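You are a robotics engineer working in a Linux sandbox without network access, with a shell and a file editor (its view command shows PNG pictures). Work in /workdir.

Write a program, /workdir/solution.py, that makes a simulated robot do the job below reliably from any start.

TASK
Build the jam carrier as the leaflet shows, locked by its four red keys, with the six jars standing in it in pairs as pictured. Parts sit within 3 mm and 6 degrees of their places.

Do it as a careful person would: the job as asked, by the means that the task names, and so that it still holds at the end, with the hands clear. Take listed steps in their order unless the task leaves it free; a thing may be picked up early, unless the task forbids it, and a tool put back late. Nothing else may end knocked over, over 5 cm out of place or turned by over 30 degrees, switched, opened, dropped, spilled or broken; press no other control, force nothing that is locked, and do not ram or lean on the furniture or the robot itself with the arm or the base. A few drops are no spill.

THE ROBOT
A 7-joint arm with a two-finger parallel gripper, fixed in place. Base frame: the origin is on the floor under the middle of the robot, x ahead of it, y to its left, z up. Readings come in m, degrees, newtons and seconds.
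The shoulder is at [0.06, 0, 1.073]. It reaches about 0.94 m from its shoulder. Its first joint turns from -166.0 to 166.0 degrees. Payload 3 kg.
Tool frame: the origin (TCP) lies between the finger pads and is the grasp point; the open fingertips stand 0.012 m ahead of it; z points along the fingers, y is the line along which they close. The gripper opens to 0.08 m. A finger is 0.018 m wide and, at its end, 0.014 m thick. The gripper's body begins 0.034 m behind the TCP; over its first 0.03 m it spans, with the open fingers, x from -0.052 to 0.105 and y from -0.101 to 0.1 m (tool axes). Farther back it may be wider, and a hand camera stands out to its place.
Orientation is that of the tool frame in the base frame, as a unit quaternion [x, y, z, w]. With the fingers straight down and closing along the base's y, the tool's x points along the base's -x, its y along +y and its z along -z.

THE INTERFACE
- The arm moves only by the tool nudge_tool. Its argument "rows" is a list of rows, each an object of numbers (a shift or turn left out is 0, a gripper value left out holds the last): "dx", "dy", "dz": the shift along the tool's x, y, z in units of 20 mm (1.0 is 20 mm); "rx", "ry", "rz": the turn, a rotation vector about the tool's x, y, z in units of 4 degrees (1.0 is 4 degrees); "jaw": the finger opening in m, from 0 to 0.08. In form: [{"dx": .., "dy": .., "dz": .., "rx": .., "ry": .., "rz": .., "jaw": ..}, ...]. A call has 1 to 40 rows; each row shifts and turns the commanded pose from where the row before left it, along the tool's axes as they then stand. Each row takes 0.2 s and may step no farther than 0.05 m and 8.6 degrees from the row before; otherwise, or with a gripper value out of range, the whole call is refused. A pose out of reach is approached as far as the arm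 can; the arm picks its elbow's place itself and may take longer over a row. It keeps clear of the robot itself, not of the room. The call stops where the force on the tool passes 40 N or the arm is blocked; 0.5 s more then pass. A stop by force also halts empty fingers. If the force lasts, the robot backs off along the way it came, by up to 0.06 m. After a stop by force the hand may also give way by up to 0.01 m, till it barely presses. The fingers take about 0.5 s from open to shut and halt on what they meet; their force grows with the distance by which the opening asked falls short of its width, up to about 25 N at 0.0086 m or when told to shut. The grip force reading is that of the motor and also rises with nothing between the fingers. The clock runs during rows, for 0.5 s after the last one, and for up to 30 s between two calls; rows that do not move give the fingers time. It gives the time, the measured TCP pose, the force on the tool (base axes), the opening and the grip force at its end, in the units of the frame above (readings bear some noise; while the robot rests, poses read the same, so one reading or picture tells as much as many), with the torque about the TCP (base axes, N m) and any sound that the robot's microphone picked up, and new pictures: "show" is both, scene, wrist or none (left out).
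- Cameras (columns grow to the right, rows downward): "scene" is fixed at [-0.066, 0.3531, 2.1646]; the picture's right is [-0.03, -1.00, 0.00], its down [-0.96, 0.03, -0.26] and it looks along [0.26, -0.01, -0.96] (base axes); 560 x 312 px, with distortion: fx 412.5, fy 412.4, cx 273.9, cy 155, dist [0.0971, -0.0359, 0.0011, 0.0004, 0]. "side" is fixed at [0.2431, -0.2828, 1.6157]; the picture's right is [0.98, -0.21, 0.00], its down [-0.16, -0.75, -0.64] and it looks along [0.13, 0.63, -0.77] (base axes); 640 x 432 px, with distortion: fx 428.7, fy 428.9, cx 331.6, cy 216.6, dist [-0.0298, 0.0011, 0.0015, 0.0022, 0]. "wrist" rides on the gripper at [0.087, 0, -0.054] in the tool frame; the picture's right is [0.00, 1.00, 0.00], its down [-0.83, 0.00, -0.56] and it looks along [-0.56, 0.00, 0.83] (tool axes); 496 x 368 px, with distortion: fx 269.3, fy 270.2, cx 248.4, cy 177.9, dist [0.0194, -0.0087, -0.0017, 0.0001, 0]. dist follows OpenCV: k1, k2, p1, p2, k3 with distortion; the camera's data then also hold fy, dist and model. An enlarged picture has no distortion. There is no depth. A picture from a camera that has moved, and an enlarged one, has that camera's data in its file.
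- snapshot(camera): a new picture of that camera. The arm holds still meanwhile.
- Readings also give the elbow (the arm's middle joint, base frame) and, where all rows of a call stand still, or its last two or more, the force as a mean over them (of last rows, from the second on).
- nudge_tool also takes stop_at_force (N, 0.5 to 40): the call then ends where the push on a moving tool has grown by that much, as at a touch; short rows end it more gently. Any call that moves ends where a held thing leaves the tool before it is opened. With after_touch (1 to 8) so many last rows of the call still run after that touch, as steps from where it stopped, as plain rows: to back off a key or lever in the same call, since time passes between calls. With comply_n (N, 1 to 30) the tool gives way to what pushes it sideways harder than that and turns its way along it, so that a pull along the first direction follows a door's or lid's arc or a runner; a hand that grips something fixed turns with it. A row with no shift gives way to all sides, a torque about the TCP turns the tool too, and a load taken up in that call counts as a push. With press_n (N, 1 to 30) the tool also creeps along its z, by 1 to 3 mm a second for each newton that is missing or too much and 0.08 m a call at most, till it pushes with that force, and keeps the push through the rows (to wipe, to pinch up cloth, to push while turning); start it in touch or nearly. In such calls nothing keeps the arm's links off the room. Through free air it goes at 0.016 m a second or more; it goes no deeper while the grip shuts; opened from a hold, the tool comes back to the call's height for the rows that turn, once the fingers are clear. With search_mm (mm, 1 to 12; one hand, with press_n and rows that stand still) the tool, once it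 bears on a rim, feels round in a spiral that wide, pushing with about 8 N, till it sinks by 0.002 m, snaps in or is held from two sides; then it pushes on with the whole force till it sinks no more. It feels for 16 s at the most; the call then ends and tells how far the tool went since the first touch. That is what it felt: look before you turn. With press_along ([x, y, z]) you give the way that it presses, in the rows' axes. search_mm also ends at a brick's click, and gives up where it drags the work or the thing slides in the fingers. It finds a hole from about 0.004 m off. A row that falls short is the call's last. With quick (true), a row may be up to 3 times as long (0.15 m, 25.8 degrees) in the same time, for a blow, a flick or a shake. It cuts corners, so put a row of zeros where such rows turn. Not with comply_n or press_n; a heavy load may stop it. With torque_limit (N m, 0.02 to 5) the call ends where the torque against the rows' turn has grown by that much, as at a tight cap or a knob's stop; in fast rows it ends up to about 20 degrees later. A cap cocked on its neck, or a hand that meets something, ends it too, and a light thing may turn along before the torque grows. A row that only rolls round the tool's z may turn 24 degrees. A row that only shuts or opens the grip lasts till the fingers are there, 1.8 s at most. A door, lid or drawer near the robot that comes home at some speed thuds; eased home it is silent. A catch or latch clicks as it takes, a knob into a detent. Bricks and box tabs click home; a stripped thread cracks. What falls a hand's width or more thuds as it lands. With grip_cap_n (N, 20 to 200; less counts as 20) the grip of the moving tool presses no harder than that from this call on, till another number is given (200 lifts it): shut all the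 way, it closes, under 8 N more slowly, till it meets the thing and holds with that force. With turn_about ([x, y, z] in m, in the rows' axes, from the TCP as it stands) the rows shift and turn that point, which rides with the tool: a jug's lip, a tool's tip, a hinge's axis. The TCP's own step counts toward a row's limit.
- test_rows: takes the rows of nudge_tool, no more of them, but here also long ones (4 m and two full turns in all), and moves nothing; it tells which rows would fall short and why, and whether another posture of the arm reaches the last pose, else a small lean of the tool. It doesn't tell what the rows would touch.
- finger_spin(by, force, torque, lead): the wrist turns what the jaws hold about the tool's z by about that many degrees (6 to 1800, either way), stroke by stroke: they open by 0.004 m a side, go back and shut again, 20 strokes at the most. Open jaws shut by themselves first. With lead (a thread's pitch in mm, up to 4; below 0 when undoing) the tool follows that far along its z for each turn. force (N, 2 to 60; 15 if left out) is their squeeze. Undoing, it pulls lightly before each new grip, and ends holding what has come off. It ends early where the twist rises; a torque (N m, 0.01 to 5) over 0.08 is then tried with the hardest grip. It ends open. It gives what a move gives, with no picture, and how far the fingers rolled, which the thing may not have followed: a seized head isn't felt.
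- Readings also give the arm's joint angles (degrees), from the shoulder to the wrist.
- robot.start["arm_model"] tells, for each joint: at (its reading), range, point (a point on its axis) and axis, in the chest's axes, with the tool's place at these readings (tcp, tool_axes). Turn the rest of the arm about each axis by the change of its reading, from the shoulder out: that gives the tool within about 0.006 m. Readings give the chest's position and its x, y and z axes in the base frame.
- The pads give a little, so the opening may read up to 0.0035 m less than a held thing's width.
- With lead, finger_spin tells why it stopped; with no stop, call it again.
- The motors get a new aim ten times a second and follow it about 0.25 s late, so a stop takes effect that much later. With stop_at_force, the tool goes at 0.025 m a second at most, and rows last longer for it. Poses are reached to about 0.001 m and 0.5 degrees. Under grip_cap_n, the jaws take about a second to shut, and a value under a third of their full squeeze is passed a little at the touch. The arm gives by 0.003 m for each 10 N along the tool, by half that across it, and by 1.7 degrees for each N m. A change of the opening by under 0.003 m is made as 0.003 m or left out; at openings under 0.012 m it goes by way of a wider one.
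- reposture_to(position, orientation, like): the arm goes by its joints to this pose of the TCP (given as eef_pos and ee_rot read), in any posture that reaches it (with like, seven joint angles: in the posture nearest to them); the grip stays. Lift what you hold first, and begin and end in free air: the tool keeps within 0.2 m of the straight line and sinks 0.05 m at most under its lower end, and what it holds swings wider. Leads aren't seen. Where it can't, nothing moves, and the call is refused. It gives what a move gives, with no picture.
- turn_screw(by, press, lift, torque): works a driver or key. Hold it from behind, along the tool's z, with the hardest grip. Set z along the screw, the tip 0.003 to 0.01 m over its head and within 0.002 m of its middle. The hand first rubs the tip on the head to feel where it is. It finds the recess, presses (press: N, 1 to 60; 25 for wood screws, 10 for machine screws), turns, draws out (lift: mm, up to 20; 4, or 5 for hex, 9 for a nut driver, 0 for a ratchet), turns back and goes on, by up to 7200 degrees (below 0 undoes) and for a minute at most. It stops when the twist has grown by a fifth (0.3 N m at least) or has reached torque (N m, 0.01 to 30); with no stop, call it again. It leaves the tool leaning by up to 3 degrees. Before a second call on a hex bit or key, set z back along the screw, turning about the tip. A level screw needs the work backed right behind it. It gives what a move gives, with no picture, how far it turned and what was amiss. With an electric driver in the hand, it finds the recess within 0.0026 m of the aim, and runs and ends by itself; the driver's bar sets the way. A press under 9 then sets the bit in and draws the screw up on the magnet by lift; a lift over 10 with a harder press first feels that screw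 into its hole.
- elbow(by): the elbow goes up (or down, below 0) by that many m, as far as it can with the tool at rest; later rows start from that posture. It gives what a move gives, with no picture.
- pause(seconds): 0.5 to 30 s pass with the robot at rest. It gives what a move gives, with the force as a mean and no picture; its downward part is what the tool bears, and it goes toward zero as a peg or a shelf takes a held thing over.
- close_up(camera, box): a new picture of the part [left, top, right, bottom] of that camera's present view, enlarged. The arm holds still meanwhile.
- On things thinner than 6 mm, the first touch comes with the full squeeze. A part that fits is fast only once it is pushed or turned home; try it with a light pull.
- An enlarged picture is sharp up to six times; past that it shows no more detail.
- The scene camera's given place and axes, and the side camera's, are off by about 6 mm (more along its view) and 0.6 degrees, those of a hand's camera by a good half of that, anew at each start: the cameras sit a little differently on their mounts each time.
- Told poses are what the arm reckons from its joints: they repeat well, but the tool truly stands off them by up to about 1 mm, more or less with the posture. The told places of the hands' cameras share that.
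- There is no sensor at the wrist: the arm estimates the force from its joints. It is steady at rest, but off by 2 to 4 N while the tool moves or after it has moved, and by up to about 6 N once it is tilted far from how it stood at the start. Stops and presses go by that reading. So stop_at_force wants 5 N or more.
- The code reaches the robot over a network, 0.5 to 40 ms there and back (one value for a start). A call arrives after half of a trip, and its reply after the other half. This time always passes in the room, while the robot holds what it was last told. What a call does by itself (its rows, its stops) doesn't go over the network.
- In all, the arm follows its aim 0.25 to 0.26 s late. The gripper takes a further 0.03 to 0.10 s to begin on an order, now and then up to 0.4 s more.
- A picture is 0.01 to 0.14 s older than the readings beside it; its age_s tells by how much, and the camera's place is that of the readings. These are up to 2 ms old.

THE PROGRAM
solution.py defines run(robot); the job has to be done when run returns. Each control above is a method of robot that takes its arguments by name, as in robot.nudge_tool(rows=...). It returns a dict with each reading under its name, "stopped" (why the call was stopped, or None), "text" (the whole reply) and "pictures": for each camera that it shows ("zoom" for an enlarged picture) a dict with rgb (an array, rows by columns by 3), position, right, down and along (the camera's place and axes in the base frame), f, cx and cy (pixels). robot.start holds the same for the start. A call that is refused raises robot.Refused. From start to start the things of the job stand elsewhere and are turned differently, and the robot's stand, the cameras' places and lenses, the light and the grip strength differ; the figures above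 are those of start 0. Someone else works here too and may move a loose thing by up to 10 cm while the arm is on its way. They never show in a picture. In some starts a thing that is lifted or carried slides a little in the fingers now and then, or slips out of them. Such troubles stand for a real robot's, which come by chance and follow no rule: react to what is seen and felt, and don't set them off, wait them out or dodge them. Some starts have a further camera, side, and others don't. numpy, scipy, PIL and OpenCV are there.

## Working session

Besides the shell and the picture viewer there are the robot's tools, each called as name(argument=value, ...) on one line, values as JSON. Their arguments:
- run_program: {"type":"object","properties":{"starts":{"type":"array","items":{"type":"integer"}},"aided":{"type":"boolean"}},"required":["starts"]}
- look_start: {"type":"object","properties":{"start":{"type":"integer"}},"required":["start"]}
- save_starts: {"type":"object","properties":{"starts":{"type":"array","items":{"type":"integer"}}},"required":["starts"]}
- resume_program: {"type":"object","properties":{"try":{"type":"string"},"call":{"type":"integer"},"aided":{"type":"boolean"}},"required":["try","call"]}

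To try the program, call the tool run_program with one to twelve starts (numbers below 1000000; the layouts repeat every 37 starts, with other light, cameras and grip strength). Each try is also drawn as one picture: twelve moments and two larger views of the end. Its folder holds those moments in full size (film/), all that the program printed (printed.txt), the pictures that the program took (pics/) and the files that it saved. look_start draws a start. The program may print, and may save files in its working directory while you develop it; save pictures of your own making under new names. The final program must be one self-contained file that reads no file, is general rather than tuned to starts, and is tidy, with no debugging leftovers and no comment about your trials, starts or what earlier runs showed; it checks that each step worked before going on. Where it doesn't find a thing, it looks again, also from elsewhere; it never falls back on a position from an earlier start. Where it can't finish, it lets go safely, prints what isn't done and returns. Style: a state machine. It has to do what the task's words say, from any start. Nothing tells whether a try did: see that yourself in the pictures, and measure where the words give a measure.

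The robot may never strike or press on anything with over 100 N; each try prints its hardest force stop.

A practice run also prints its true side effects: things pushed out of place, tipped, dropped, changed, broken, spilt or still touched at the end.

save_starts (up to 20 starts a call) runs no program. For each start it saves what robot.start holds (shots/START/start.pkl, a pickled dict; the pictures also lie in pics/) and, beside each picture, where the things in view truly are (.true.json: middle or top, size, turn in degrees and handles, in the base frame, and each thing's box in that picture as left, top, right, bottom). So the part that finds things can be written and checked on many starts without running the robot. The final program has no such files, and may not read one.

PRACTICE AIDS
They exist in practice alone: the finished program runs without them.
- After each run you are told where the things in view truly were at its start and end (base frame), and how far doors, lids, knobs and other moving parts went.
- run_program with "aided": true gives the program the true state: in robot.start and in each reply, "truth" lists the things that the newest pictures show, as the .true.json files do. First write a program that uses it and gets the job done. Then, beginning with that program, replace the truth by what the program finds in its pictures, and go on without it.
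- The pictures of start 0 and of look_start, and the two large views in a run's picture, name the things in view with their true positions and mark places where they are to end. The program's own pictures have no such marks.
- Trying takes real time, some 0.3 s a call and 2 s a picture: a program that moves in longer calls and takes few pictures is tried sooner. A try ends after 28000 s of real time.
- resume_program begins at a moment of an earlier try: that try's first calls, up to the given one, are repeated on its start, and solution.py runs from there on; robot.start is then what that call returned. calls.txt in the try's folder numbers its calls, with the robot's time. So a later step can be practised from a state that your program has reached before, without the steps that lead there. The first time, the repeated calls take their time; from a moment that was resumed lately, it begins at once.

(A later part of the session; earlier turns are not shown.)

```bash
cd /workdir && cat src/e_plan.py
```

```text
# ---------------------------------------------------------------- planning

HOVER = 100.0
TABLE_MARGIN = 90.0
MOVABLE = {RED_KEY: 2.0, HANDLE_BAR: 4.0, **{jar: 2.0 for jar in JARS}}
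# The room that building needs, in the carrier's frame: half length, half width and the height that may stand there.
ROOM = ((160, 90, 0), (255, 25, 0), (195, 115, 48), (130, 175, 85))
LATE_ROOM = ((140, 90, 0), (130, 175, 85))
FLOOR_ROOM = ((131, 28, 0), (94, 72, 0))
CARRIER_ROOM = ((125, 84, 0),)
BAR_SHOVES = dict(push_bar=Hold(0, grasp(71, 17), 20), centre_bar=Hold(0, grasp(0, 17), 20))
KEY_TOOL, DIVIDER_TOOL = grasp(-116.5, 46, -41), spin(Z, 90) @ grasp(35, 71, 48)


class Step:
    """A part to be built in. Each goal is a seat in the carrier and the pose at which the part is lowered.

    It is brought to `hover` above that pose, held off it in one of the ways `askew`; `within` is how near its seat it must be seen.
    """

    def __init__(self, kind, method, seats, away=0.0, proud=0.0, turns=None, room=LATE_ROOM, hover=HOVER, askew=(UPRIGHT,),
                 within=3.0):
        self.kind, self.method, self.room, self.within = kind, method, room, within
        self.hovers = [shift(0, 0, hover) @ T for T in askew]
        self.goals = [(end @ seat @ turn, end @ shift(-away, 0, proud) @ seat @ turn)
                      for end, seat in seats for turn in turns or kind.turns]


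THREAD_BAR, PUSH_BAR, CENTRE_BAR = [
    Step(HANDLE_BAR, method, [(end, shift(x, 0, 128)) for end in BOTH_WAYS], away, turns=[UPRIGHT], hover=30)
    for method, x, away in (('thread_bar', -95, 148), ('push_bar', 0, 0), ('centre_bar', 0, 0))]


def leaflet_steps():
    """The steps in the leaflet's order, but for those of the bar, which come before the last two keys."""
    def pair(kind, method, seat, **options):
        return [Step(kind, method, [(end, seat)], **options) for end in BOTH_WAYS]

    return (pair(CARRIER_END, 'slide_on', shift(-95) @ spin(Z, 90), away=47, room=ROOM, hover=45)
            + pair(RED_KEY, 'drop_key', shift(-108.5, 0, 4), proud=4, turns=[UPRIGHT], room=ROOM, hover=60,
                   askew=[shift(-8)], within=6)
            + pair(CARRIER_SIDE, 'hang_side', shift(0, 64, 24))
            + [Step(LONG_DIVIDER, 'set_divider', [(UPRIGHT, shift(0, 0, 18))], askew=[spin(Z, 24), spin(Z, -24)])]
            + pair(SHORT_DIVIDER, 'cross_divider', shift(30.4, 0, 24) @ spin(Z, 90), proud=8)
            + [Step(JARS[k], 'stand_jar', [(UPRIGHT, shift(61 * (k - 1), y, 24))], within=5) for k in (1, 0, 2) for y in (-32, 32)]
            + pair(RED_KEY, 'pin_bar', shift(-108.5, 0, 124), proud=3, turns=[UPRIGHT], hover=52, askew=[shift(-5)], within=6))


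class Move:
    """A thing, the hold on it and where it is lowered: in the carrier for a step, else on the table or into a slot."""

    def __init__(self, thing, hold, entry, method, step=None, seat=None, slot=None):
        self.thing, self.hold, self.width = thing, hold, hold.width
        self.entry, self.method, self.step, self.seat, self.slot = entry, method, step, seat, slot


def intrusion(points, T, room):
    """How deep each point reaches into the room of a carrier standing at T."""
    x, y, z = np.moveaxis(np.abs(apply(inv(T), points)), -1, 0)
    return np.max([np.where(z >= height, np.minimum(length - x, width - y), -99) for length, width, height in room], 0)


def leant(slot, share=1.0):
    """The turn, in the rack's frame, that takes a plate from standing straight in a slot to leaning in it."""
    axis = shift(0, slot.y, (8 + slot.rack.shape.high[2]) / 2)
    return axis @ spin(X, share * slot.lean) @ inv(axis)


class Planner:
    def __init__(self, world, kinematics):
        self.world, self.kinematics = world, kinematics
        self.lean_strains = {}
        self.site, self.room, self.lane, self.stuck = None, ROOM, [], []

    def costs(self, tools, gaps, obstacles, rises=(0, 15, 40, 70, HOVER), least=0.8, back=0):
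        """For each pose of the tool, what it costs to come down to it, the last `back` along the fingers; infinite where it can't."""
        q, spare = self.kinematics.solve(tools)
        above, spare_above = self.kinematics.solve([shifted(T @ shift(0, 0, -back), rises[-1] * Z) for T in tools])
        spare = np.where(np.abs(above - q)[:, 4:].max(1) < 50, np.minimum(spare, spare_above), -1)
        joints, gaps = self.kinematics.forward(q)[1], np.broadcast_to(gaps, len(tools))
        costs = np.full(len(tools), np.inf)
        for k in np.flatnonzero(spare > 2):
            room = obstacles.arm_clearance(joints[k])
            for behind, rise in [(behind, 0) for behind in range(0, back, 15)] + [(back, rise) for rise in rises]:
                if room > least:
                    room = min(room, obstacles.clearance(shifted(tools[k] @ shift(0, 0, -behind), rise * Z), gaps[k]))
            if room > least:
                costs[k] = max(8 - room, 0) ** 2 / 8 + max(14 - spare[k], 0) ** 2 / 40 + max(abs(q[k, 4]) - 70, 0) / 40
        return costs

    def narrow(self, holds, poses, obstacles, choice, room=np.inf, backs=(0, 30)):
        """The holds that work on a part at one of the poses, the cheapest first, each with its access noted as `choice`."""
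        found = []
        for back in backs:
            if holds:
                gaps = [hold.width + min(room, hold.room) for hold in holds for _ in poses]
                costs = self.costs([T @ hold.pose for hold in holds for T in poses], gaps, obstacles, back=back).reshape(len(holds), -1)
                found += [hold._replace(cost=hold.cost + cost.min() + back / 15, **{choice: Access(cost.argmin(), back)})
                          for hold, cost in zip(holds, costs) if cost.min() < np.inf]
                holds = [hold for hold, cost in zip(holds, costs) if cost.min() == np.inf]
        return sorted(found, key=lambda hold: hold.cost)

    def picks(self, holds, kind, T, obstacles):
        return self.narrow(holds, [T @ turn for turn in kind.turns], obstacles, 'pick')

    def next_move(self, step, may_drag):
        """What to do next toward a step: clear the site, drag the floor there, regrip the part or build it in."""
        world = self.world
        self.site, hold = self.best_site() if may_drag else (world.floor.pose, None)
        path = [] if hold is None else self.drag_path(self.site)
        self.lane = [apply(T, FLOOR.cloud[::5]) for T in path]
        for thing in self.movable():
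            points = apply(thing.pose, thing.shape.cloud)
            in_lane = any(intrusion(points, T, FLOOR_ROOM).max() > 0 for T in path[1:])
            hemmed = may_drag and intrusion(apply(thing.pose, thing.kind.reach), self.site, CARRIER_ROOM).max() > 0
            in_way = in_lane or intrusion(points, self.site, step.room[:1]).max() > 8
            if in_way or hemmed or intrusion(points, self.site, step.room).max() > (0 if may_drag else 8):
                for self.room in [step.room] + [step.room[:1]] * bool(in_way):
                    move = self.aside(thing) or self.make_room(thing)
                    if move:
                        return move
                if in_way and may_drag and thing not in self.stuck:
                    self.stuck.append(thing)
                    return self.next_move(step, may_drag)
                if in_way:
                    self.room = FLOOR_ROOM
                    return self.aside(thing) if in_lane else None
        self.room = step.room
        if hold is not None:
            return Move(world.floor, hold, self.site, 'drag')
        if step.method in BAR_SHOVES:
            return self.shove(step)
        loose = [t for t in world.of(step.kind) if t.seat is None]
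        strays = [t for t in loose if t.stance or intrusion(t.middle, world.floor.pose, CARRIER_ROOM) > -10]
        return (self.build(step, strays) if 0 < len(strays) < len(loose) else None) or self.build(step, loose)

    def movable(self):
        return [t for t in self.world.things if t.kind in MOVABLE and t.seat is None]

    def shove(self, step):
        """A move that takes the bar as it hangs in the carrier, to slide it along."""
        bar, hold, options = self.world.bar, BAR_SHOVES[step.method], []
        for seat, entry in step.goals:
            turn = np.argmin([apart(bar.seat @ turn, seat)[1] for turn in bar.kind.turns])
            if step is CENTRE_BAR or (inv(seat) @ bar.seat)[0, 3] < 0:
                cost = self.costs([bar.pose @ bar.kind.turns[turn] @ hold.pose], hold.width + hold.room, self.world.obstacles())
                options.append((cost[0], Move(bar, hold._replace(pick=Access(turn)), entry, step.method, step, seat)))
        return min(options, key=lambda option: option[0])[1]

    def build(self, step, loose):
        """A move that builds one of these things in, or else brings one nearer to that."""
        world, kind = self.world, step.kind
        entries = [world.floor.pose @ entry for _, entry in step.goals]
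        arrivals = self.narrow(kind.grasps, entries, world.obstacles(*loose), 'drop', room=4, backs=(0,))
        options = [(hold.cost + np.linalg.norm(thing.middle - self.kinematics.shoulder) / 100, thing, hold)
                   for thing in loose for hold in self.picks(arrivals, kind, thing.pose, world.obstacles())[:1]]
        if options:
            _, thing, hold = min(options, key=lambda option: option[0])
            seat, entry = step.goals[hold.drop.number]
            return Move(thing, hold, entry, step.method, step, seat)
        loose.sort(key=lambda t: t.stance)
        for attempt, thing in itertools.product((self.aside, self.make_room), loose if arrivals else ()):
            move = attempt(thing, arrivals)
            if move:
                return move
        return None

    def grid(self, pitch):
        """Places on the table within easy reach."""
        span = np.arange(-760, 761, pitch)
        places = np.array([(x, y, 0) for x in span for y in span if 330 < np.hypot(x, y) < 750], float)
        places += np.r_[self.kinematics.shoulder[:2], self.world.table]
        return places[self.world.inside(places, TABLE_MARGIN) > 0]

    def spots(self, thing, rest, avoid):
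        """Poses on free parts of the table, outside the room of the site, the roomiest first."""
        world = self.world
        others = np.vstack([apply(T, shape.cloud[::3]) for shape, T in world.bodies(thing)] + self.lane + list(avoid))
        tree = cKDTree(others[:, :2])
        places = self.grid(25)
        places = places[tree.query(places[:, :2])[0] > 25]
        centred = shift(*-apply(rest, thing.shape.middle)[:2]) @ rest
        outline = apply(centred, thing.shape.cloud[::9])
        needed, ranked = self.room if thing.kind in MOVABLE else FLOOR_ROOM, []
        for yaw in range(0, 1 if thing.kind in JARS and rest is UPRIGHT else 360, 30):
            points = apply(spin(Z, yaw), outline) + places[:, None]
            room = tree.query(points[..., :2])[0].min(1)
            reach = apply(spin(Z, yaw) @ centred, thing.kind.reach) + places[:, None]
            depth = np.maximum(intrusion(points, self.site, needed).max(1), intrusion(reach, self.site, CARRIER_ROOM).max(1))
            free = (room > 14) & (depth < -8) & (world.inside(points, TABLE_MARGIN).min(1) > -10)
            cost = 0.05 * np.linalg.norm(places - thing.middle, axis=1) - np.minimum(room, 90)
            ranked += [(cost[k], shift(*places[k]) @ spin(Z, yaw) @ centred) for k in np.flatnonzero(free)]
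        return [(T, None) for _, T in sorted(ranked, key=lambda spot: spot[0])][:150]

    def slots(self, thing, rest):
        """Free poses in the racks, each with its slot: a snug one for an upright plate, a wide one for a plate leaning on end."""
        world, thickness = self.world, 2 * thing.shape.high[1]
        centred = shift(*-apply(rest, thing.shape.middle)[:2]) @ rest
        length = apply(centred, thing.shape.corners)[:, 0].max()
        tree = cKDTree(world.obstacles(thing, *world.of(RACK_OF_SIDES), *world.of(RACK_OF_ENDS)).points)
        options = []
        for slot in SLOTS:
            (half, _, top), play = slot.rack.shape.high, slot.width - thickness
            for sense in ([0] * int(play == 1)) if rest is UPRIGHT else [1, -1] * int(slot.width > 8):
                leaning = slot._replace(lean=sense * np.degrees(np.arctan(play / (top - 8))))
                for share, turn in itertools.product((0, 0.5, -0.5, 0.9, -0.9), BOTH_WAYS):
                    T = world.of(slot.rack)[0].pose @ leant(leaning) @ shift(share * (half - length), slot.y, 8) @ turn @ centred
                    far = np.linalg.norm((T[:3, 3] - self.kinematics.shoulder)[:2])
                    if tree.query(apply(T, thing.shape.cloud[::3]))[0].min() > 10:
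                        options.append((abs(share) - min(play, 3) + max(far - 700, 0) / 60, T, leaning))
        return [(T, slot) for _, T, slot in sorted(options, key=lambda option: option[0])]

    def aside(self, thing, onward=None, avoid=(), ignoring=()):
        """A move that takes a thing from where it is and parks it."""
        picks = self.picks(thing.kind.grasps + thing.kind.regrips, thing.kind, thing.pose, self.world.obstacles(*ignoring))
        return self.park(thing, picks, onward, avoid, ignoring)

    def park(self, thing, holds, onward=None, avoid=(), ignoring=()):
        """A move that puts a thing down in the handiest rest that one of the holds allows.

        With `onward`, it goes where one of those holds can take it or, if it is not yet upright, where it can be turned further.
        """
        def suiting(rests, choice):
            return [hold for hold in choice if any(bare.clearance(rest @ turn @ hold.pose, hold.width + 10) > 0.9
                                                   for rest in rests for turn in BOTH_WAYS)]

        kind = thing.kind
        others, bare = self.world.bodies(thing, *ignoring), Obstacles([], -8 * (kind in PLATES))
        for number, rest in enumerate(kind.rests[:thing.stance + 1]):
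            slotted, fitting = kind in PLATES and number < 2, suiting([rest], holds)
            following = suiting(kind.rests[:number], suiting([rest], kind.regrips)) if number else (onward or [])[:8]
            for spot, slot in (self.slots(thing, rest) if slotted else self.spots(thing, rest, avoid)) if fitting else ():
                obstacles = Obstacles(others + [(thing.shape, spot)], self.world.table)
                for hold in self.narrow(fitting[:12], [spot @ T for T in kind.turns], obstacles, 'drop', room=10)[:1]:
                    if not (onward and following) or self.picks(following[:12], kind, spot, obstacles):
                        return Move(thing, hold, spot @ kind.turns[hold.drop.number], 'slot_in' if slot else 'set_down', slot=slot)
        return None

    def make_room(self, thing, onward=None):
        """A move that takes away something that keeps the hand from this thing."""
        near = sorted((t for t in self.movable() if t is not thing),
                      key=lambda t: np.linalg.norm(apply(t.pose, t.shape.cloud) - thing.middle, axis=1).min())[:4]
        ring = np.array([thing.middle + r * level(a) for r in (50, 100) for a in range(0, 360, 20)])
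        for group in [g for size in (1, 2, 3) for g in itertools.combinations(near, size)]:
            for blocker in group if self.aside(thing, onward, ignoring=group) else ():
                move = self.aside(blocker, avoid=[ring])
                if move:
                    return move
        return None

    def best_site(self):
        """Where to build: the floor's pose there, and the grasp that drags it there if it has to move."""
        world, floor = self.world, self.world.floor
        things = [t for t in world.things if t is not floor and t.kind is not CARRIER_END]
        clouds = [np.vstack([apply(t.pose, t.shape.rim[::14, :3]), t.corners]) for t in things]
        points, first = np.vstack(clouds), np.cumsum([0] + [len(c) for c in clouds[:-1]])
        reaches = np.vstack([apply(t.pose, t.kind.reach) for t in things])
        prices = np.array([MOVABLE.get(t.kind, 1000.0) + 100 * (t in self.stuck) for t in things])
        feet = np.array([(x, y, 0) for x in (-150, 150) for y in (-80, 80)])

        def price(depths):
            return np.where(depths > 0, prices, 0.3 * np.clip(1 + depths / 15, 0, 1)).sum()

        def depths_in(T):
            return np.maximum(np.maximum.reduceat(intrusion(points, T, ROOM), first),
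                              intrusion(reaches, T, CARRIER_ROOM).reshape(len(things), -1).max(1))

        sites = [floor.pose] + [shift(*place) @ spin(Z, heading(floor.pose[:3, 0]) + turn)
                                for place in self.grid(20) if np.linalg.norm(place - floor.pose[:3, 3]) < 280
                                for turn in range(-130, 131, 10)]
        sites = [T for T in sites if T is floor.pose or world.inside(apply(T, feet)).min() > -15]
        costs = np.array([price(depths_in(T)) + (0 if T is floor.pose else 1.5 + np.dot(apart(T, floor.pose), (0.005, 0.012)))
                          for T in sites])
        fixed = world.obstacles(floor, *[t for t in world.things if t.kind in MOVABLE or t.kind is CARRIER_END])
        best = (np.inf, floor.pose, None)
        for k in np.argsort(costs):
            T = sites[k]
            if costs[k] >= min(best[0], 500):
                break
            cost = costs[k] + self.lean_strain(T)
            cost += self.strain(T, fixed) if cost < best[0] else 0
            if cost >= best[0]:
                continue
            if T is floor.pose:
                best = (cost, T, None)
                continue
            path = self.drag_path(T)
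            swept = np.max([intrusion(points, step, FLOOR_ROOM) for step in path[1:]], 0)
            depths = np.maximum(depths_in(T), np.maximum.reduceat(swept, first))
            cost += price(depths) - price(depths_in(T))
            obstacles = world.obstacles(floor, *[t for t, depth in zip(things, depths) if depth > 0])
            for hold in CARRIER_FLOOR.grasps if cost < best[0] else ():
                tools = [step @ hold.pose for step in path]
                if np.ptp(self.kinematics.solve(tools)[0][:, 6]) < 180:
                    strain = self.costs(tools, hold.width + hold.room, obstacles, rises=(0, 40, HOVER), least=4).max()
                    best = min(best, (cost + strain / 4, T, hold), key=lambda site: site[0])
        return best[1:]

    def drag_path(self, site):
        """The floor's poses from where it lies to a site."""
        start = self.world.floor.pose
        way, turn = site[:3, 3] - start[:3, 3], wrap(heading(site[:3, 0]) - heading(start[:3, 0]))
        return [shifted(start, share * way) @ spin(Z, share * turn) for share in np.linspace(0, 1, 9)]

    def lean_strain(self, site):
        """What it costs the arm to lean in to the keys and dividers; it only depends on the site's reach and turn."""
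        outward = (site[:3, 3] - self.kinematics.shoulder) * (1, 1, 0)
        reach, turn = 15 * round(np.linalg.norm(outward) / 15), 5 * round(wrap(heading(site[:3, 0]) - heading(outward), 180) / 5)
        if (reach, turn) not in self.lean_strains:
            T = shift(self.kinematics.shoulder[0] + reach, self.kinematics.shoulder[1], self.world.table) @ spin(Z, turn)
            tools = [T @ end @ tool for tool in (KEY_TOOL, DIVIDER_TOOL) for end in BOTH_WAYS]
            costs = self.costs(tools, 20, Obstacles([], self.world.table - 10), (0, HOVER))
            flips = 0.02 * np.abs(self.kinematics.solve(tools)[0][:, 2])
            self.lean_strains[reach, turn] = (costs + flips)[:2].sum() + (costs + flips)[2:].min()
        return self.lean_strains[reach, turn]

    def strain(self, site, obstacles):
        """What the poses cost that leave the arm the least choice."""
        keys = [site @ end @ KEY_TOOL for end in BOTH_WAYS]
        sides = [site @ end @ shift(0, 64, 24) @ turn @ grasp(-33, 38) for end in BOTH_WAYS for turn in BOTH_WAYS]
        ends = [site @ end @ shift(-142, 0, 0) @ spin(Z, a) @ grasp(0, 152) for end in BOTH_WAYS for a in (90, -90)]
        bars = [site @ end @ shift(x, 0, 128) @ grasp(-20, 15) for end in BOTH_WAYS for x in (-245, 90)]
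        costs = self.costs(keys + sides + ends + bars, 20, obstacles)
        for k in (10, 12):
            if obstacles.clearance(bars[k - 10], 20, (BAR, inv(grasp(-20, 15)))) < 15:
                costs[k] = np.inf
        return 0.2 * costs[:2].sum() + costs[2:10].reshape(4, 2).min(1).sum() + costs[10:].reshape(2, 2).max(1).min()

    def view(self, target, distance, azimuths, elevations, thing=None):
        """The first of these views on a place that the arm can take, unless a later one shows much more of the thing."""
        tools = [shift(*target) @ spin(Z, azimuth) @ DOWN @ spin(Y, elevation - 55.8) @ shift(*-apply(CAMERA, distance * Z))
                 for azimuth in azimuths for elevation in elevations]
        costs = self.costs(tools, 80, self.world.obstacles(), rises=(0,), least=15)
        tools = [tool for tool, cost in zip(tools, costs) if cost < 1 and self.near_enough(apply(tool, (0, 0, -120)))]
        if thing is None or not tools:
            return tools[0] if tools else None
        points = apply(thing.pose, thing.shape.skin[::3])
        hidden = np.array([hidden_by(self.world.bodies(thing), points, (tool @ CAMERA)[:3, 3]).mean() for tool in tools])
        return tools[np.argmax(hidden < hidden.min() + 0.15)]

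    def near_enough(self, point):
        """Whether a point is near enough to the robot or to the things for no wall to be feared there."""
        return self.world.outline is None or np.linalg.norm((point - self.kinematics.shoulder)[:2]) < 520 \
            or self.world.inside(point, 170) > 0

    def route(self, start, joints, goal, gap, obstacles, load=None):
        """Joint angles that lead from straight above or beside the start to straight above or beside the goal, or None.

        The way is clear of everything and as low as may be.
        """
        def room(T):
            return obstacles.clearance(T, gap, load)

        def leads(end, gate):
            least = min(room(end) - 1, 15)
            return all(room(between(end, gate, share)) > least for share in np.linspace(1, 0, int(apart(end, gate)[0] / 10) + 2))

        def options():
            if load:
                relief = Relief(obstacles, gap, load)
                gates = [next((gate for gate in self.gates(end, other, q, relief) if leads(end, gate[0])), None)
                         for end, other, q in zip(ends, ends[::-1], postures)]
                for swerve in (200, 0) if all(gates) else ():
                    yield self.bent(gates[0][1], gates[1][1], relief, load, swerve)
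            for rise in (None, 0, 40, 80, 120, 170, 230, 300):
                gates = [self.lifted(end, q, end[2, 3] if rise is None else max(start[2, 3], goal[2, 3]) + rise)
                         for end, q in zip(ends, postures)]
                if leads(start, gates[0][0]) and leads(goal, gates[1][0]):
                    yield self.sweep([q for _, q in gates])

        ends, postures = (start, goal), (joints, self.kinematics.solve([goal])[0][0])
        for sweep in options() if obstacles.clearance(goal, gap) > 0 else ():
            across, arms = self.kinematics.forward(sweep)[:2]
            if all(room(T) > 18 and obstacles.arm_clearance(arm) > 5 for T, arm in zip(across[1:], arms[1:])):
                return sweep
        return None

    def gates(self, end, other, joints, relief):
        """Poses in free air near one end of a way, each with its joint angles, the lowest and nearest first."""
        offsets = np.array([0 * Z] + [far * level(a) for far in (25, 50, 90, 140) for a in range(0, 360, 30)])
        offsets[:, 2] = (relief.lowest(end, offsets) - end[2, 3]).clip(0)
        costs = offsets[:, 2] + 0.3 * np.linalg.norm(offsets, axis=1) + 0.2 * np.linalg.norm(offsets + (end - other)[:3, 3], axis=1)
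        tools = [shifted(end, offset) for offset in offsets[costs.argsort()]
                 if not offset[:2].any() or self.world.inside(end[:3, 3] + offset) > 0]
        q, spare = self.kinematics.settle([end] + tools, [joints] * (len(tools) + 1))
        return [(T, posture) for T, posture, left in zip(tools, q[1:], spare[1:])
                if left > min(spare[0], 6) - 2 and abs(posture[4] - joints[4]) < 40]

    def bent(self, first, last, relief, load, swerve):
        """A sweep bent so that the load goes low and round what is tall, for it to come to no harm if it slips."""
        kinematics, (shape, within) = self.kinematics, load
        sweep = np.linspace(first, last, max(len(self.sweep([first, last])), 12))
        tools = kinematics.forward(sweep)[0]
        offsets = np.array(list(itertools.product(*[range(-swerve, swerve + 1, 25)] * 2, [0])), float)
        home, moves = len(offsets) // 2, offsets - offsets[:, None]
        allowed = np.abs(moves).max(2) < 51
        costs, choices = np.where(np.arange(len(offsets)) == home, 0, np.inf), []
        for before, T in zip(tools, tools[1:]):
            corners, places = apply(T @ within, shape.corners), T[:3, 3] + offsets
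            fall = relief.lowest(T, offsets) - T[2, 3] + corners[:, 2].min() - self.world.table
            risk = 1 + fall / 25 + np.clip(60 - self.world.inside(corners.mean(0) + offsets), 0, None) / 40
            reach = np.linalg.norm((places - 200 * T[:3, 2] - kinematics.shoulder)[:, :2], axis=1)
            safe = (self.world.inside(places) > 0) & (reach > 350) & (reach < 740)
            risk[~safe & offsets.any(1)] = np.inf
            length = np.linalg.norm(moves + (T - before)[:3, 3], axis=2) + np.linalg.norm(moves, axis=2) / 4 + 3
            totals = np.where(allowed, costs[:, None] + length * risk, np.inf)
            costs = totals.min(0)
            choices.append(totals.argmin(0))
        path = [home]
        for choice in choices[::-1]:
            path.append(choice[path[-1]])
        bends = gaussian_filter1d(offsets[path[::-1]], 0.8, axis=0)
        bends[[0, -1]] = 0
        tools[:, :3, 3] += bends
        least = np.array([tools[0, 2, 3], *map(relief.lowest, tools[1:-1]), tools[-1, 2, 3]])
        way = np.cumsum([0] + [np.hypot(*(b - a)[:2, 3]) + 2 * apart(a, b)[1] for a, b in zip(tools, tools[1:])])
        tools[1:-1, 2, 3] = (least - 1.2 * np.abs(way - way[:, None])).max(1)[1:-1]
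        q, spare = kinematics.settle(tools, sweep)
        smooth = spare.min() > min(spare[0], spare[-1], 4) - 2 and np.abs(np.diff(q, axis=0)).max() < 25
        return self.sweep(q) if smooth else sweep

    def lifted(self, T, joints, height):
        """The pose raised to a height and drawn in as far as the arm's reach asks, with its joint angles."""
        inward = unit((self.kinematics.shoulder - T[:3, 3]) * (1, 1, 0))
        tools = [shifted(T, (height - T[2, 3]) * Z + drawn * inward) for drawn in range(0, 300, 20)]
        q, spare = self.kinematics.settle(tools, [joints] * len(tools))
        best = np.argmax(spare > min(spare.max(), 0) - 4)
        return tools[best], q[best]

    def sweep(self, postures):
        """Even steps of the joints through some postures, each step a small one for the tool."""
        def at(shares):
            return np.stack([np.interp(shares, np.linspace(0, 1, len(postures)), angles) for angles in np.transpose(postures)], 1)

        shares = np.linspace(0, 1, 120)
        dense = self.kinematics.forward(at(shares))[0]
        way = np.cumsum([0] + [np.max(np.divide(apart(a, b), (19, 3.7))) + 1e-6 for a, b in zip(dense, dense[1:])])
        return at(np.interp(np.linspace(0, way[-1], int(way[-1]) + 2), way, shares))
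```

```bash
cd /workdir && sed -n 1,380p src/f_job.py
```

```text
# ---------------------------------------------------------------- the job

PATIENCE, MOST_TRIES = 8, 20
LIFT = 35.0
SLIDES = ('drag', *BAR_SHOVES)
AROUND = np.vstack([np.eye(3), -np.eye(3)])
SIDEWAYS = ((-40, -65, -15, -95, -125), (40, 65, 15, 95, 125))


class Job:
    """The state machine. Each state is a method that returns the next state, or None at the end."""

    def __init__(self, robot):
        self.robot, self.arm = robot, Arm(robot)
        self.world = World(self.arm.kinematics.shoulder[2] - 333)
        self.planner = Planner(self.world, self.arm.kinematics)
        self.steps = leaflet_steps()
        self.may_drag = True
        self.move = self.held = self.last_look = None
        self.troubles, self.lost, self.tries = [], [], 0

    def run(self, state):
        while state:
            try:
                state = state()
            except Trouble as trouble:
                self.troubles.append(trouble)
                state = self.recover if len(self.troubles) < PATIENCE + 3 else self.give_up

    # ------------------------------------------------------------ moving

    @property
    def carried(self):
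        return None if self.held is None else self.move.thing

    def go(self, *poses, **how):
        if not self.arm.move(*poses, **how):
            raise Trouble(f'the hand did not get through: {self.arm.stopped}')

    def travel(self, goal):
        arm = self.arm
        load = self.carried and (self.carried.shape, self.held)
        route = self.planner.route(arm.aim, arm.joints, goal, max(arm.gap, arm.jaw), self.world.obstacles(self.carried), load)
        if route is None:
            raise Trouble('there is no clear way for the arm')
        if not arm.follow(route, goal):
            raise Trouble(f'the arm was stopped on its way: {arm.stopped}')

    def holding(self, T):
        """The tool's pose that brings the held part to a pose in the carrier."""
        return self.world.floor.pose @ T @ inv(self.held)

    def destination(self):
        return self.world.floor.pose @ self.move.entry if self.move.step else self.move.entry

    def in_carrier(self):
        """The held part's pose in the carrier."""
        return inv(self.world.floor.pose) @ self.arm.tool @ self.held

    def put(self, T, up=0.0, **how):
        self.go(self.holding(shifted(T, up * Z)), **how)

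    def push(self, T, speed=15):
        """Moves the held part toward a pose in the carrier until it is there or meets something."""
        self.arm.move(self.holding(T), speed=speed, feel=8, free=False)
        self.check_grip()

    def wiggle(self, start, end, swings, strokes):
        """Feeds the held part slowly from one pose to another while swinging it, so that it finds a narrow opening.

        After trouble it swings wider.
        """
        wider = 1 + min(len(self.troubles), 2) / 2
        swings = itertools.cycle([wider * sense * swing for swing in swings for sense in (1, -1)])
        self.put(start, speed=25, free=False)
        poses = [shifted(between(start, end, (k + 1) / (strokes + 1)), next(swings)) for k in range(strokes)] + [end]
        self.go(*map(self.holding, poses), speed=6.5, free=False)

    def check_grip(self):
        if self.arm.gap < self.move.width / 2:
            raise Trouble(f'the {self.move.thing.kind.name} is not in the fingers')

    # ------------------------------------------------------------ looking

    def outward(self, azimuth, reach):
        return np.r_[self.arm.kinematics.shoulder[:2], self.world.table] + reach * level(azimuth)

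    def look_at(self, target, distance, turns, elevations=(56, 68), points=None, thing=None):
        """A picture of a place, from the direction that shows the thing best; turn 0 looks away from the robot."""
        ahead = heading(target - self.arm.kinematics.shoulder)
        tool = self.planner.view(target, distance, [ahead + turn for turn in turns], elevations, thing)
        if tool is None:
            return []
        self.travel(tool)
        if not self.carried and self.arm.gap < 75:
            self.arm.open(80)
        return [self.arm.picture(points)]

    def look_round(self, target, distance, **how):
        return [picture for turns in SIDEWAYS for picture in self.look_at(target, distance, turns, **how)]

    def look_over_table(self, distance=530, turn=0):
        """Pictures of the whole table, and the middle of what they show."""
        scene = self.robot.start['pictures']['scene']
        eye, along = np.array(scene['position']) * 1000, np.array(scene['along'])
        ahead = heading(eye + along * (self.world.table - eye[2]) / along[2] - self.arm.kinematics.shoulder)
        return self.outward(ahead, 600), [picture for side, reach in ((44, 580), (22, 720), (0, 560), (-22, 720), (-44, 580))
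                                          for picture in self.look_at(self.outward(ahead + side, reach), distance, (turn,), (70,))]

    def sight(self, thing, pictures, loose, turn=UPRIGHT):
        """Fits a thing that stands still, taking it to be within `loose` of where it is thought to be, or turned from there."""
        guess = thing.pose @ turn
        guess[2, 3] += thing.corners[:, 2].min() - apply(guess, thing.shape.corners)[:, 2].min()
        yaw = 0.01 if thing.sight is LID else min(np.degrees(loose / thing.shape.radius), 2 * loose)
        return Fit(thing.sight, guess, pictures, (loose, loose, 0.8, 0.3, 0.3, yaw), thing.level_frame,
                   self.world.bodies(thing), thing.kind.colour)

    def see_carrier(self, pictures, slack, but=()):
        """Finds where the carrier stands now, leaving out some kinds of parts; the slack is along it and across it."""
        world = self.world
        parts = [t for t in world.built() if t.kind not in [*JARS, HANDLE_BAR, RED_KEY, *but]]
        guess = shift(*world.floor.pose[:2, 3], world.table) @ spin(Z, heading(world.floor.pose[:3, 0]))
        fit = Fit(Group([(t.shape, t.seat) for t in parts]), guess, pictures, (*slack, 0.7, 0.1, 0.1, slack[1] / 2),
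                  guess, world.bodies(*parts))
        if fit.support < 0.3:
            raise Trouble('the carrier is not where it was', world.floor)
        world.place_carrier(fit.pose)

    def see_bar(self, pictures):
        """Finds how the bar hangs in the carrier, level or tipped in one end; tells whether it is there."""
        bar = self.world.bar
        hole = self.world.floor.pose @ shift(np.copysign(95, apply(bar.seat, BAR.middle)[0]), 0, 136)
        fits = [Fit(BAR, bar.pose, pictures, (along, 1, 1, 0.5, tilt, 0.5), frame, self.world.bodies(bar), HANDLE_BAR.colour)
                for along, tilt, frame in ((3, 0.5, None), (25, 0.5, None), (12, 5, hole))]
        fit = max(fits, key=lambda f: f.support - 0.02 * fits.index(f))
        if fit.support > 0.45:
            self.world.note(bar, fit.pose)
        return fit.support > 0.45

    def see_held(self, picture):
        """Finds how the part sits in the fingers, where it can shift and pivot; tells whether it is seen there."""
        thing, tool = self.move.thing, self.arm.tool
        fits = []
        for shifts, pivot in ((1, 1), (5, 6), (12, 20)):
            if not fits or fits[-1].support < 0.65:
                fits.append(Fit(thing.sight, tool @ self.held, [picture], (shifts, 0.2, shifts, 0.2, pivot, 0.2), tool,
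                                self.world.bodies(thing), None if thing.kind in JARS else thing.kind.colour))
        fit = max(fits, key=lambda f: f.support - 0.1 * fits.index(f))
        if fit.support > 0.42:
            self.held, thing.pose = inv(tool) @ fit.pose, fit.pose
        return fit.support > 0.42

    def observe(self, *places, slack=(1.5, 1.5)):
        """Measures the held part and the carrier in one picture that shows the part and these points of the carrier."""
        self.check_grip()
        part = apply(self.in_carrier(), self.move.thing.shape.corners)
        picture = self.arm.picture(apply(self.world.floor.pose, np.vstack([part, *places])))
        if not self.see_held(picture):
            raise Trouble(f'the {self.move.thing.kind.name} is not to be seen in the fingers')
        self.see_carrier([picture], slack)
        return picture

    def miss(self, T, points=None):
        """How far the held part, or these points of it, are off a pose in the carrier."""
        points = self.move.thing.shape.corners if points is None else points
        return np.linalg.norm(apply(self.in_carrier(), points) - apply(T, points), axis=1).max()

    def expect(self, T, within, points=None):
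        if self.miss(T, points) > within:
            raise Trouble(f'the {self.move.thing.kind.name} does not go in')

    def watch(self, pictures):
        """Checks that the loose things in view are where they were."""
        for thing in self.planner.movable():
            seen = np.concatenate([[]] + [picture.coloured(thing.sight, thing.pose, thing.kind.colour, self.world.bodies(thing))
                                          for picture in pictures])
            if len(seen) > 25 and seen.mean() < 0.25:
                raise Trouble(f'the {thing.kind.name} is not where it was', thing)

    def study(self, thing):
        """Finds from close by how a thing stands or lies."""
        world, middle, size = self.world, thing.middle, thing.shape.radius
        block = world.of(KEY_BLOCK)[0].pose
        for x in BLOCK_HOLES if thing.kind is RED_KEY and middle[2] < world.table + 28 else ():
            if np.linalg.norm((apply(block, (x, 0, 0)) - middle)[:2]) < 14:
                thing.pose = block @ shift(x, 0, 4)
                return
        pictures = self.look_round(middle, 230 + size, elevations=(48, 58, 70), points=middle + (size + 10) * AROUND, thing=thing)
        hints = [thing.pose @ turn for turn in (UPRIGHT, thing.kind.double) if turn is not None]
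        T = recognise(thing.kind, pictures, world.known(thing), np.r_[middle[:2], world.table], 25, True, hints) if pictures else None
        if T is not None:
            thing.pose = T

    # ------------------------------------------------------------ states: finding and fetching

    def survey(self):
        """Looks over the table, calibrates the hand camera and finds everything."""
        world, arm = self.world, self.arm
        world.things.clear()
        again = len(self.troubles)
        middle, pictures = self.look_over_table(530 - 25 * (again % 3), 25 * ((again + 1) % 3 - 1))
        arm.grey = table_grey(pictures)
        for picture in pictures:
            picture.grey, picture.camera = arm.grey, picture.tool @ CAMERA
        floor = recognise(CARRIER_FLOOR, pictures, [], middle, 650)
        if floor is None:
            raise Trouble('the floor is not to be seen')
        for turn, elevation in ((-70, 66), (0, 60), (70, 66)):
            pictures += self.look_at(floor[:3, 3], 400, (turn, 0.7 * turn), (elevation, 76))
        arm.mount, floor = calibrate(pictures, floor)
        world.table = middle[2] = floor[2, 3]
        for picture in pictures:
            picture.camera = picture.tool @ arm.mount
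        world.add(CARRIER_FLOOR, floor)
        for kind in KINDS:
            while len(world.of(kind)) < kind.count:
                behind = self.outward(heading(middle - arm.kinematics.shoulder), 870)
                T = recognise(kind, pictures, world.known(), *((behind, 300) if kind is STANDING_LEAFLET else (middle, 650)))
                if T is None:
                    raise Trouble(f'the {kind.name} is not to be seen')
                world.add(kind, T)
        for key in world.of(RED_KEY):
            self.study(key)
        world.outline = ConvexHull(np.vstack([t.corners[:, :2] for t in world.things])).equations
        self.troubles.clear()
        return self.choose

    def due(self):
        """The next step. The bar's steps go by where it is, so that it is taken up again if it shifts."""
        listed = self.steps[0] if self.steps else None
        if listed and listed.method != 'pin_bar':
            return listed
        if self.world.bar.seat is None:
            return THREAD_BAR
        if self.world.ends_passed() < 2:
            return PUSH_BAR
        off = abs(apply(self.world.bar.seat, BAR.middle)[0])
        return CENTRE_BAR if off > (3 if listed else 1) + 0.2 * self.tries else listed

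    def choose(self):
        self.tries += 1
        if self.tries > MOST_TRIES:
            self.troubles.append(Trouble('moving things about leads nowhere'))
        if len(self.troubles) >= PATIENCE or self.tries > MOST_TRIES:
            return self.give_up
        step = self.due()
        if step is None:
            return self.inspect
        self.move = self.planner.next_move(step, self.may_drag)
        if self.move is None:
            self.lost += [t for t in self.world.of(step.kind) if t.seat is None]
            raise Trouble(f'no way is found to bring the {step.kind.name} to its place')
        thing = self.move.thing
        self.world.note(thing, thing.pose @ thing.kind.turns[self.move.hold.pick.number])
        return self.locate

    def locate(self):
        """Comes down over the thing, looking twice on the way."""
        arm, hold, thing = self.arm, self.move.hold, self.move.thing
        before = hold.pose @ shift(0, 0, -hold.pick.back)
        arm.jaw = hold.width + hold.room
        self.travel(shifted(thing.pose @ before, HOVER * Z))
        self.watch([arm.picture()])
        pictures = []
        for height, loose in ((35, 5), (25, 1.5)):
            pictures.append(arm.picture(np.vstack([thing.corners + d for d in 2 * loose * AROUND])))
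            fit = self.sight(thing, pictures, loose)
            other = fit if thing.kind.double is None else self.sight(thing, pictures, loose, thing.kind.double)
            if other.support > max(fit.support + 0.1, 0.55):
                thing.pose = other.pose
                raise Trouble(f'the {thing.kind.name} is turned another way than it seemed')
            if fit.latest < 0.35:
                raise Trouble(f'the {thing.kind.name} is not where it was', thing)
            thing.pose = fit.pose
            self.go(shifted(thing.pose @ before, height * Z), speed=4 * height)
        return self.grip

    def grip(self):
        arm, move, thing = self.arm, self.move, self.move.thing
        goal = thing.pose @ move.hold.pose
        if move.hold.pick.back:
            self.go(goal @ shift(0, 0, -move.hold.pick.back), speed=50)
        if thing.corners[:, 2].max() < self.world.table + 12:
            arm.move(shifted(goal, -4 * Z), speed=15, feel=6, free=False)
            self.go(shifted(arm.tool, 0.5 * Z), free=False)
        else:
            arm.move(goal, speed=25, feel=10)
        if apart(arm.tool, goal)[0] > 3.5:
            raise Trouble(f'the fingers met something on their way to the {thing.kind.name}', thing)
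        arm.open(0)
        if abs(arm.gap - move.width + 0.7) > 1.5 + 0.06 * move.width:
            raise Trouble(f'the fingers have not got the {thing.kind.name}', thing)
        off = six_of(inv(arm.tool) @ goal) * (1, 0, 1, 0, 1, 0)
        self.held = motion(off) @ inv(move.hold.pose)
        if move.method == 'slide_on':
            seat, entry = min(move.step.goals, key=lambda goal: apart(goal[0], self.in_carrier())[1])
            if np.less(apart(seat, self.in_carrier()), (38, 15)).all():
                move.seat, move.entry = seat, entry
                return self.slide_home
        return getattr(self, move.method) if move.method in SLIDES else self.lift

    def lift(self):
        """Lifts the part, unless it is caught in something."""
        arm, thing, start = self.arm, self.move.thing, self.arm.aim
        lifted = arm.move(shifted(start, LIFT * Z), speed=25, feel=12 + 3 * len(self.troubles))
        self.check_grip()
        if not lifted:
            arm.move(start, speed=25, free=False)
            self.let_go()
            raise Trouble(f'the {thing.kind.name} is caught', thing)
        return self.carry

    def carry(self):
        """Looks at the part in the fingers; one that has slid too far there is put down to be taken anew."""
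        move = self.move
        seen = self.see_held(self.arm.picture(apply(self.arm.tool @ self.held, move.thing.shape.corners)))
        room = self.world.obstacles(move.thing).clearance(self.destination() @ inv(self.held), move.width)
        return self.bring if room > -1.5 and (seen or move.step is None) else self.put_away

    def bring(self):
        move = self.move
        hovers = [self.destination() @ T @ inv(self.held) for T in move.step.hovers] if move.step \
            else [shifted(move.entry @ inv(self.held), 45 * Z)]
        self.travel(hovers[self.arm.kinematics.solve(hovers)[1].argmax()])
        return getattr(self, move.method)

    # ------------------------------------------------------------ states: placing

    def drag(self):
        """Slides the floor over the table to the site."""
        world = self.world
        to_hand = inv(world.floor.pose) @ self.arm.aim
        self.go(*[T @ to_hand for T in self.planner.drag_path(self.move.entry)[1:]], speed=50)
        self.may_drag = False
        return self.release

    def set_down(self):
        arm, thing = self.arm, self.move.thing
        seen = self.see_held(arm.picture(apply(arm.tool @ self.held, thing.shape.corners)))
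        tool = self.move.entry @ inv(self.held)
        self.go(shifted(tool, (12 if seen else 40) * Z), speed=80)
        arm.move(shifted(tool, -0.5 * Z), speed=12, feel=8, free=False)
        self.check_grip()
        return self.roll_over if thing.kind is HANDLE_BAR and abs(self.move.entry[2, 2]) < 0.5 else self.release

    def roll_over(self):
        """Tips the bar from its side onto its face, with one fingertip that follows its upper edge."""
        arm, move = self.arm, self.move
        self.let_go(24)
        start, obstacles = shifted(arm.tool, (self.world.table + 26.5 - arm.tool[2, 3]) * Z), self.world.obstacles(move.thing)
        across = unit(np.cross(Z, move.entry[:3, 0]))
        way = max(across, -across, key=lambda side: obstacles.clearance(shifted(start, 35 * side), arm.gap))
        touch = shifted(start, ((arm.gap - move.width) / 2 + 1) * way)
        self.go(start, speed=25)
        self.go(*[shifted(touch, far * way + up * Z) for far, up in ((0, 0), (4.5, 3.6), (10, 6), (16, 6.8), (20, 6.8))], speed=12)
        edge = shift(*move.thing.middle[:2], self.world.table) @ shift(*8 * way)
        move.entry = move.thing.pose = edge @ spin(np.cross(Z, way), 90) @ inv(edge) @ move.entry
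        return self.withdraw

    def slot_in(self):
        """Stands a plate in a slot of a rack and leans it most of the way to where it will rest."""
        move, slot, floor = self.move, self.move.slot, self.world.floor
        rack, depth = self.world.of(slot.rack)[0], slot.rack.shape.high[2] - 8
        in_rack, pictures = leant(slot, -1) @ inv(rack.pose) @ move.entry, []
        for up in (45, depth + 10):
            self.put(inv(floor.pose) @ rack.pose @ in_rack, up, speed=2 * up)
            pictures.append(self.arm.picture())
            self.see_held(pictures[-1])
            pictures[-1].in_front.append((move.thing.shape, move.thing.pose))
            fit = self.sight(rack, pictures, 1.5)
            if fit.support > 0.4:
                rack.pose = fit.pose
        move.entry = rack.pose @ leant(slot) @ in_rack
        place, across = inv(floor.pose) @ rack.pose @ in_rack, rack.pose[:3, 1] @ floor.pose[:3, :3]
        self.wiggle(shifted(place, (depth + 2) * Z), shifted(place, (depth - 4.5) * Z), [1.2 * across, 2.4 * across], 12)
        self.push(place)
        self.see_held(self.arm.picture())
        self.expect(place, 6, move.thing.shape.corners[apply(in_rack, move.thing.shape.corners)[:, 2] < 12])
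```

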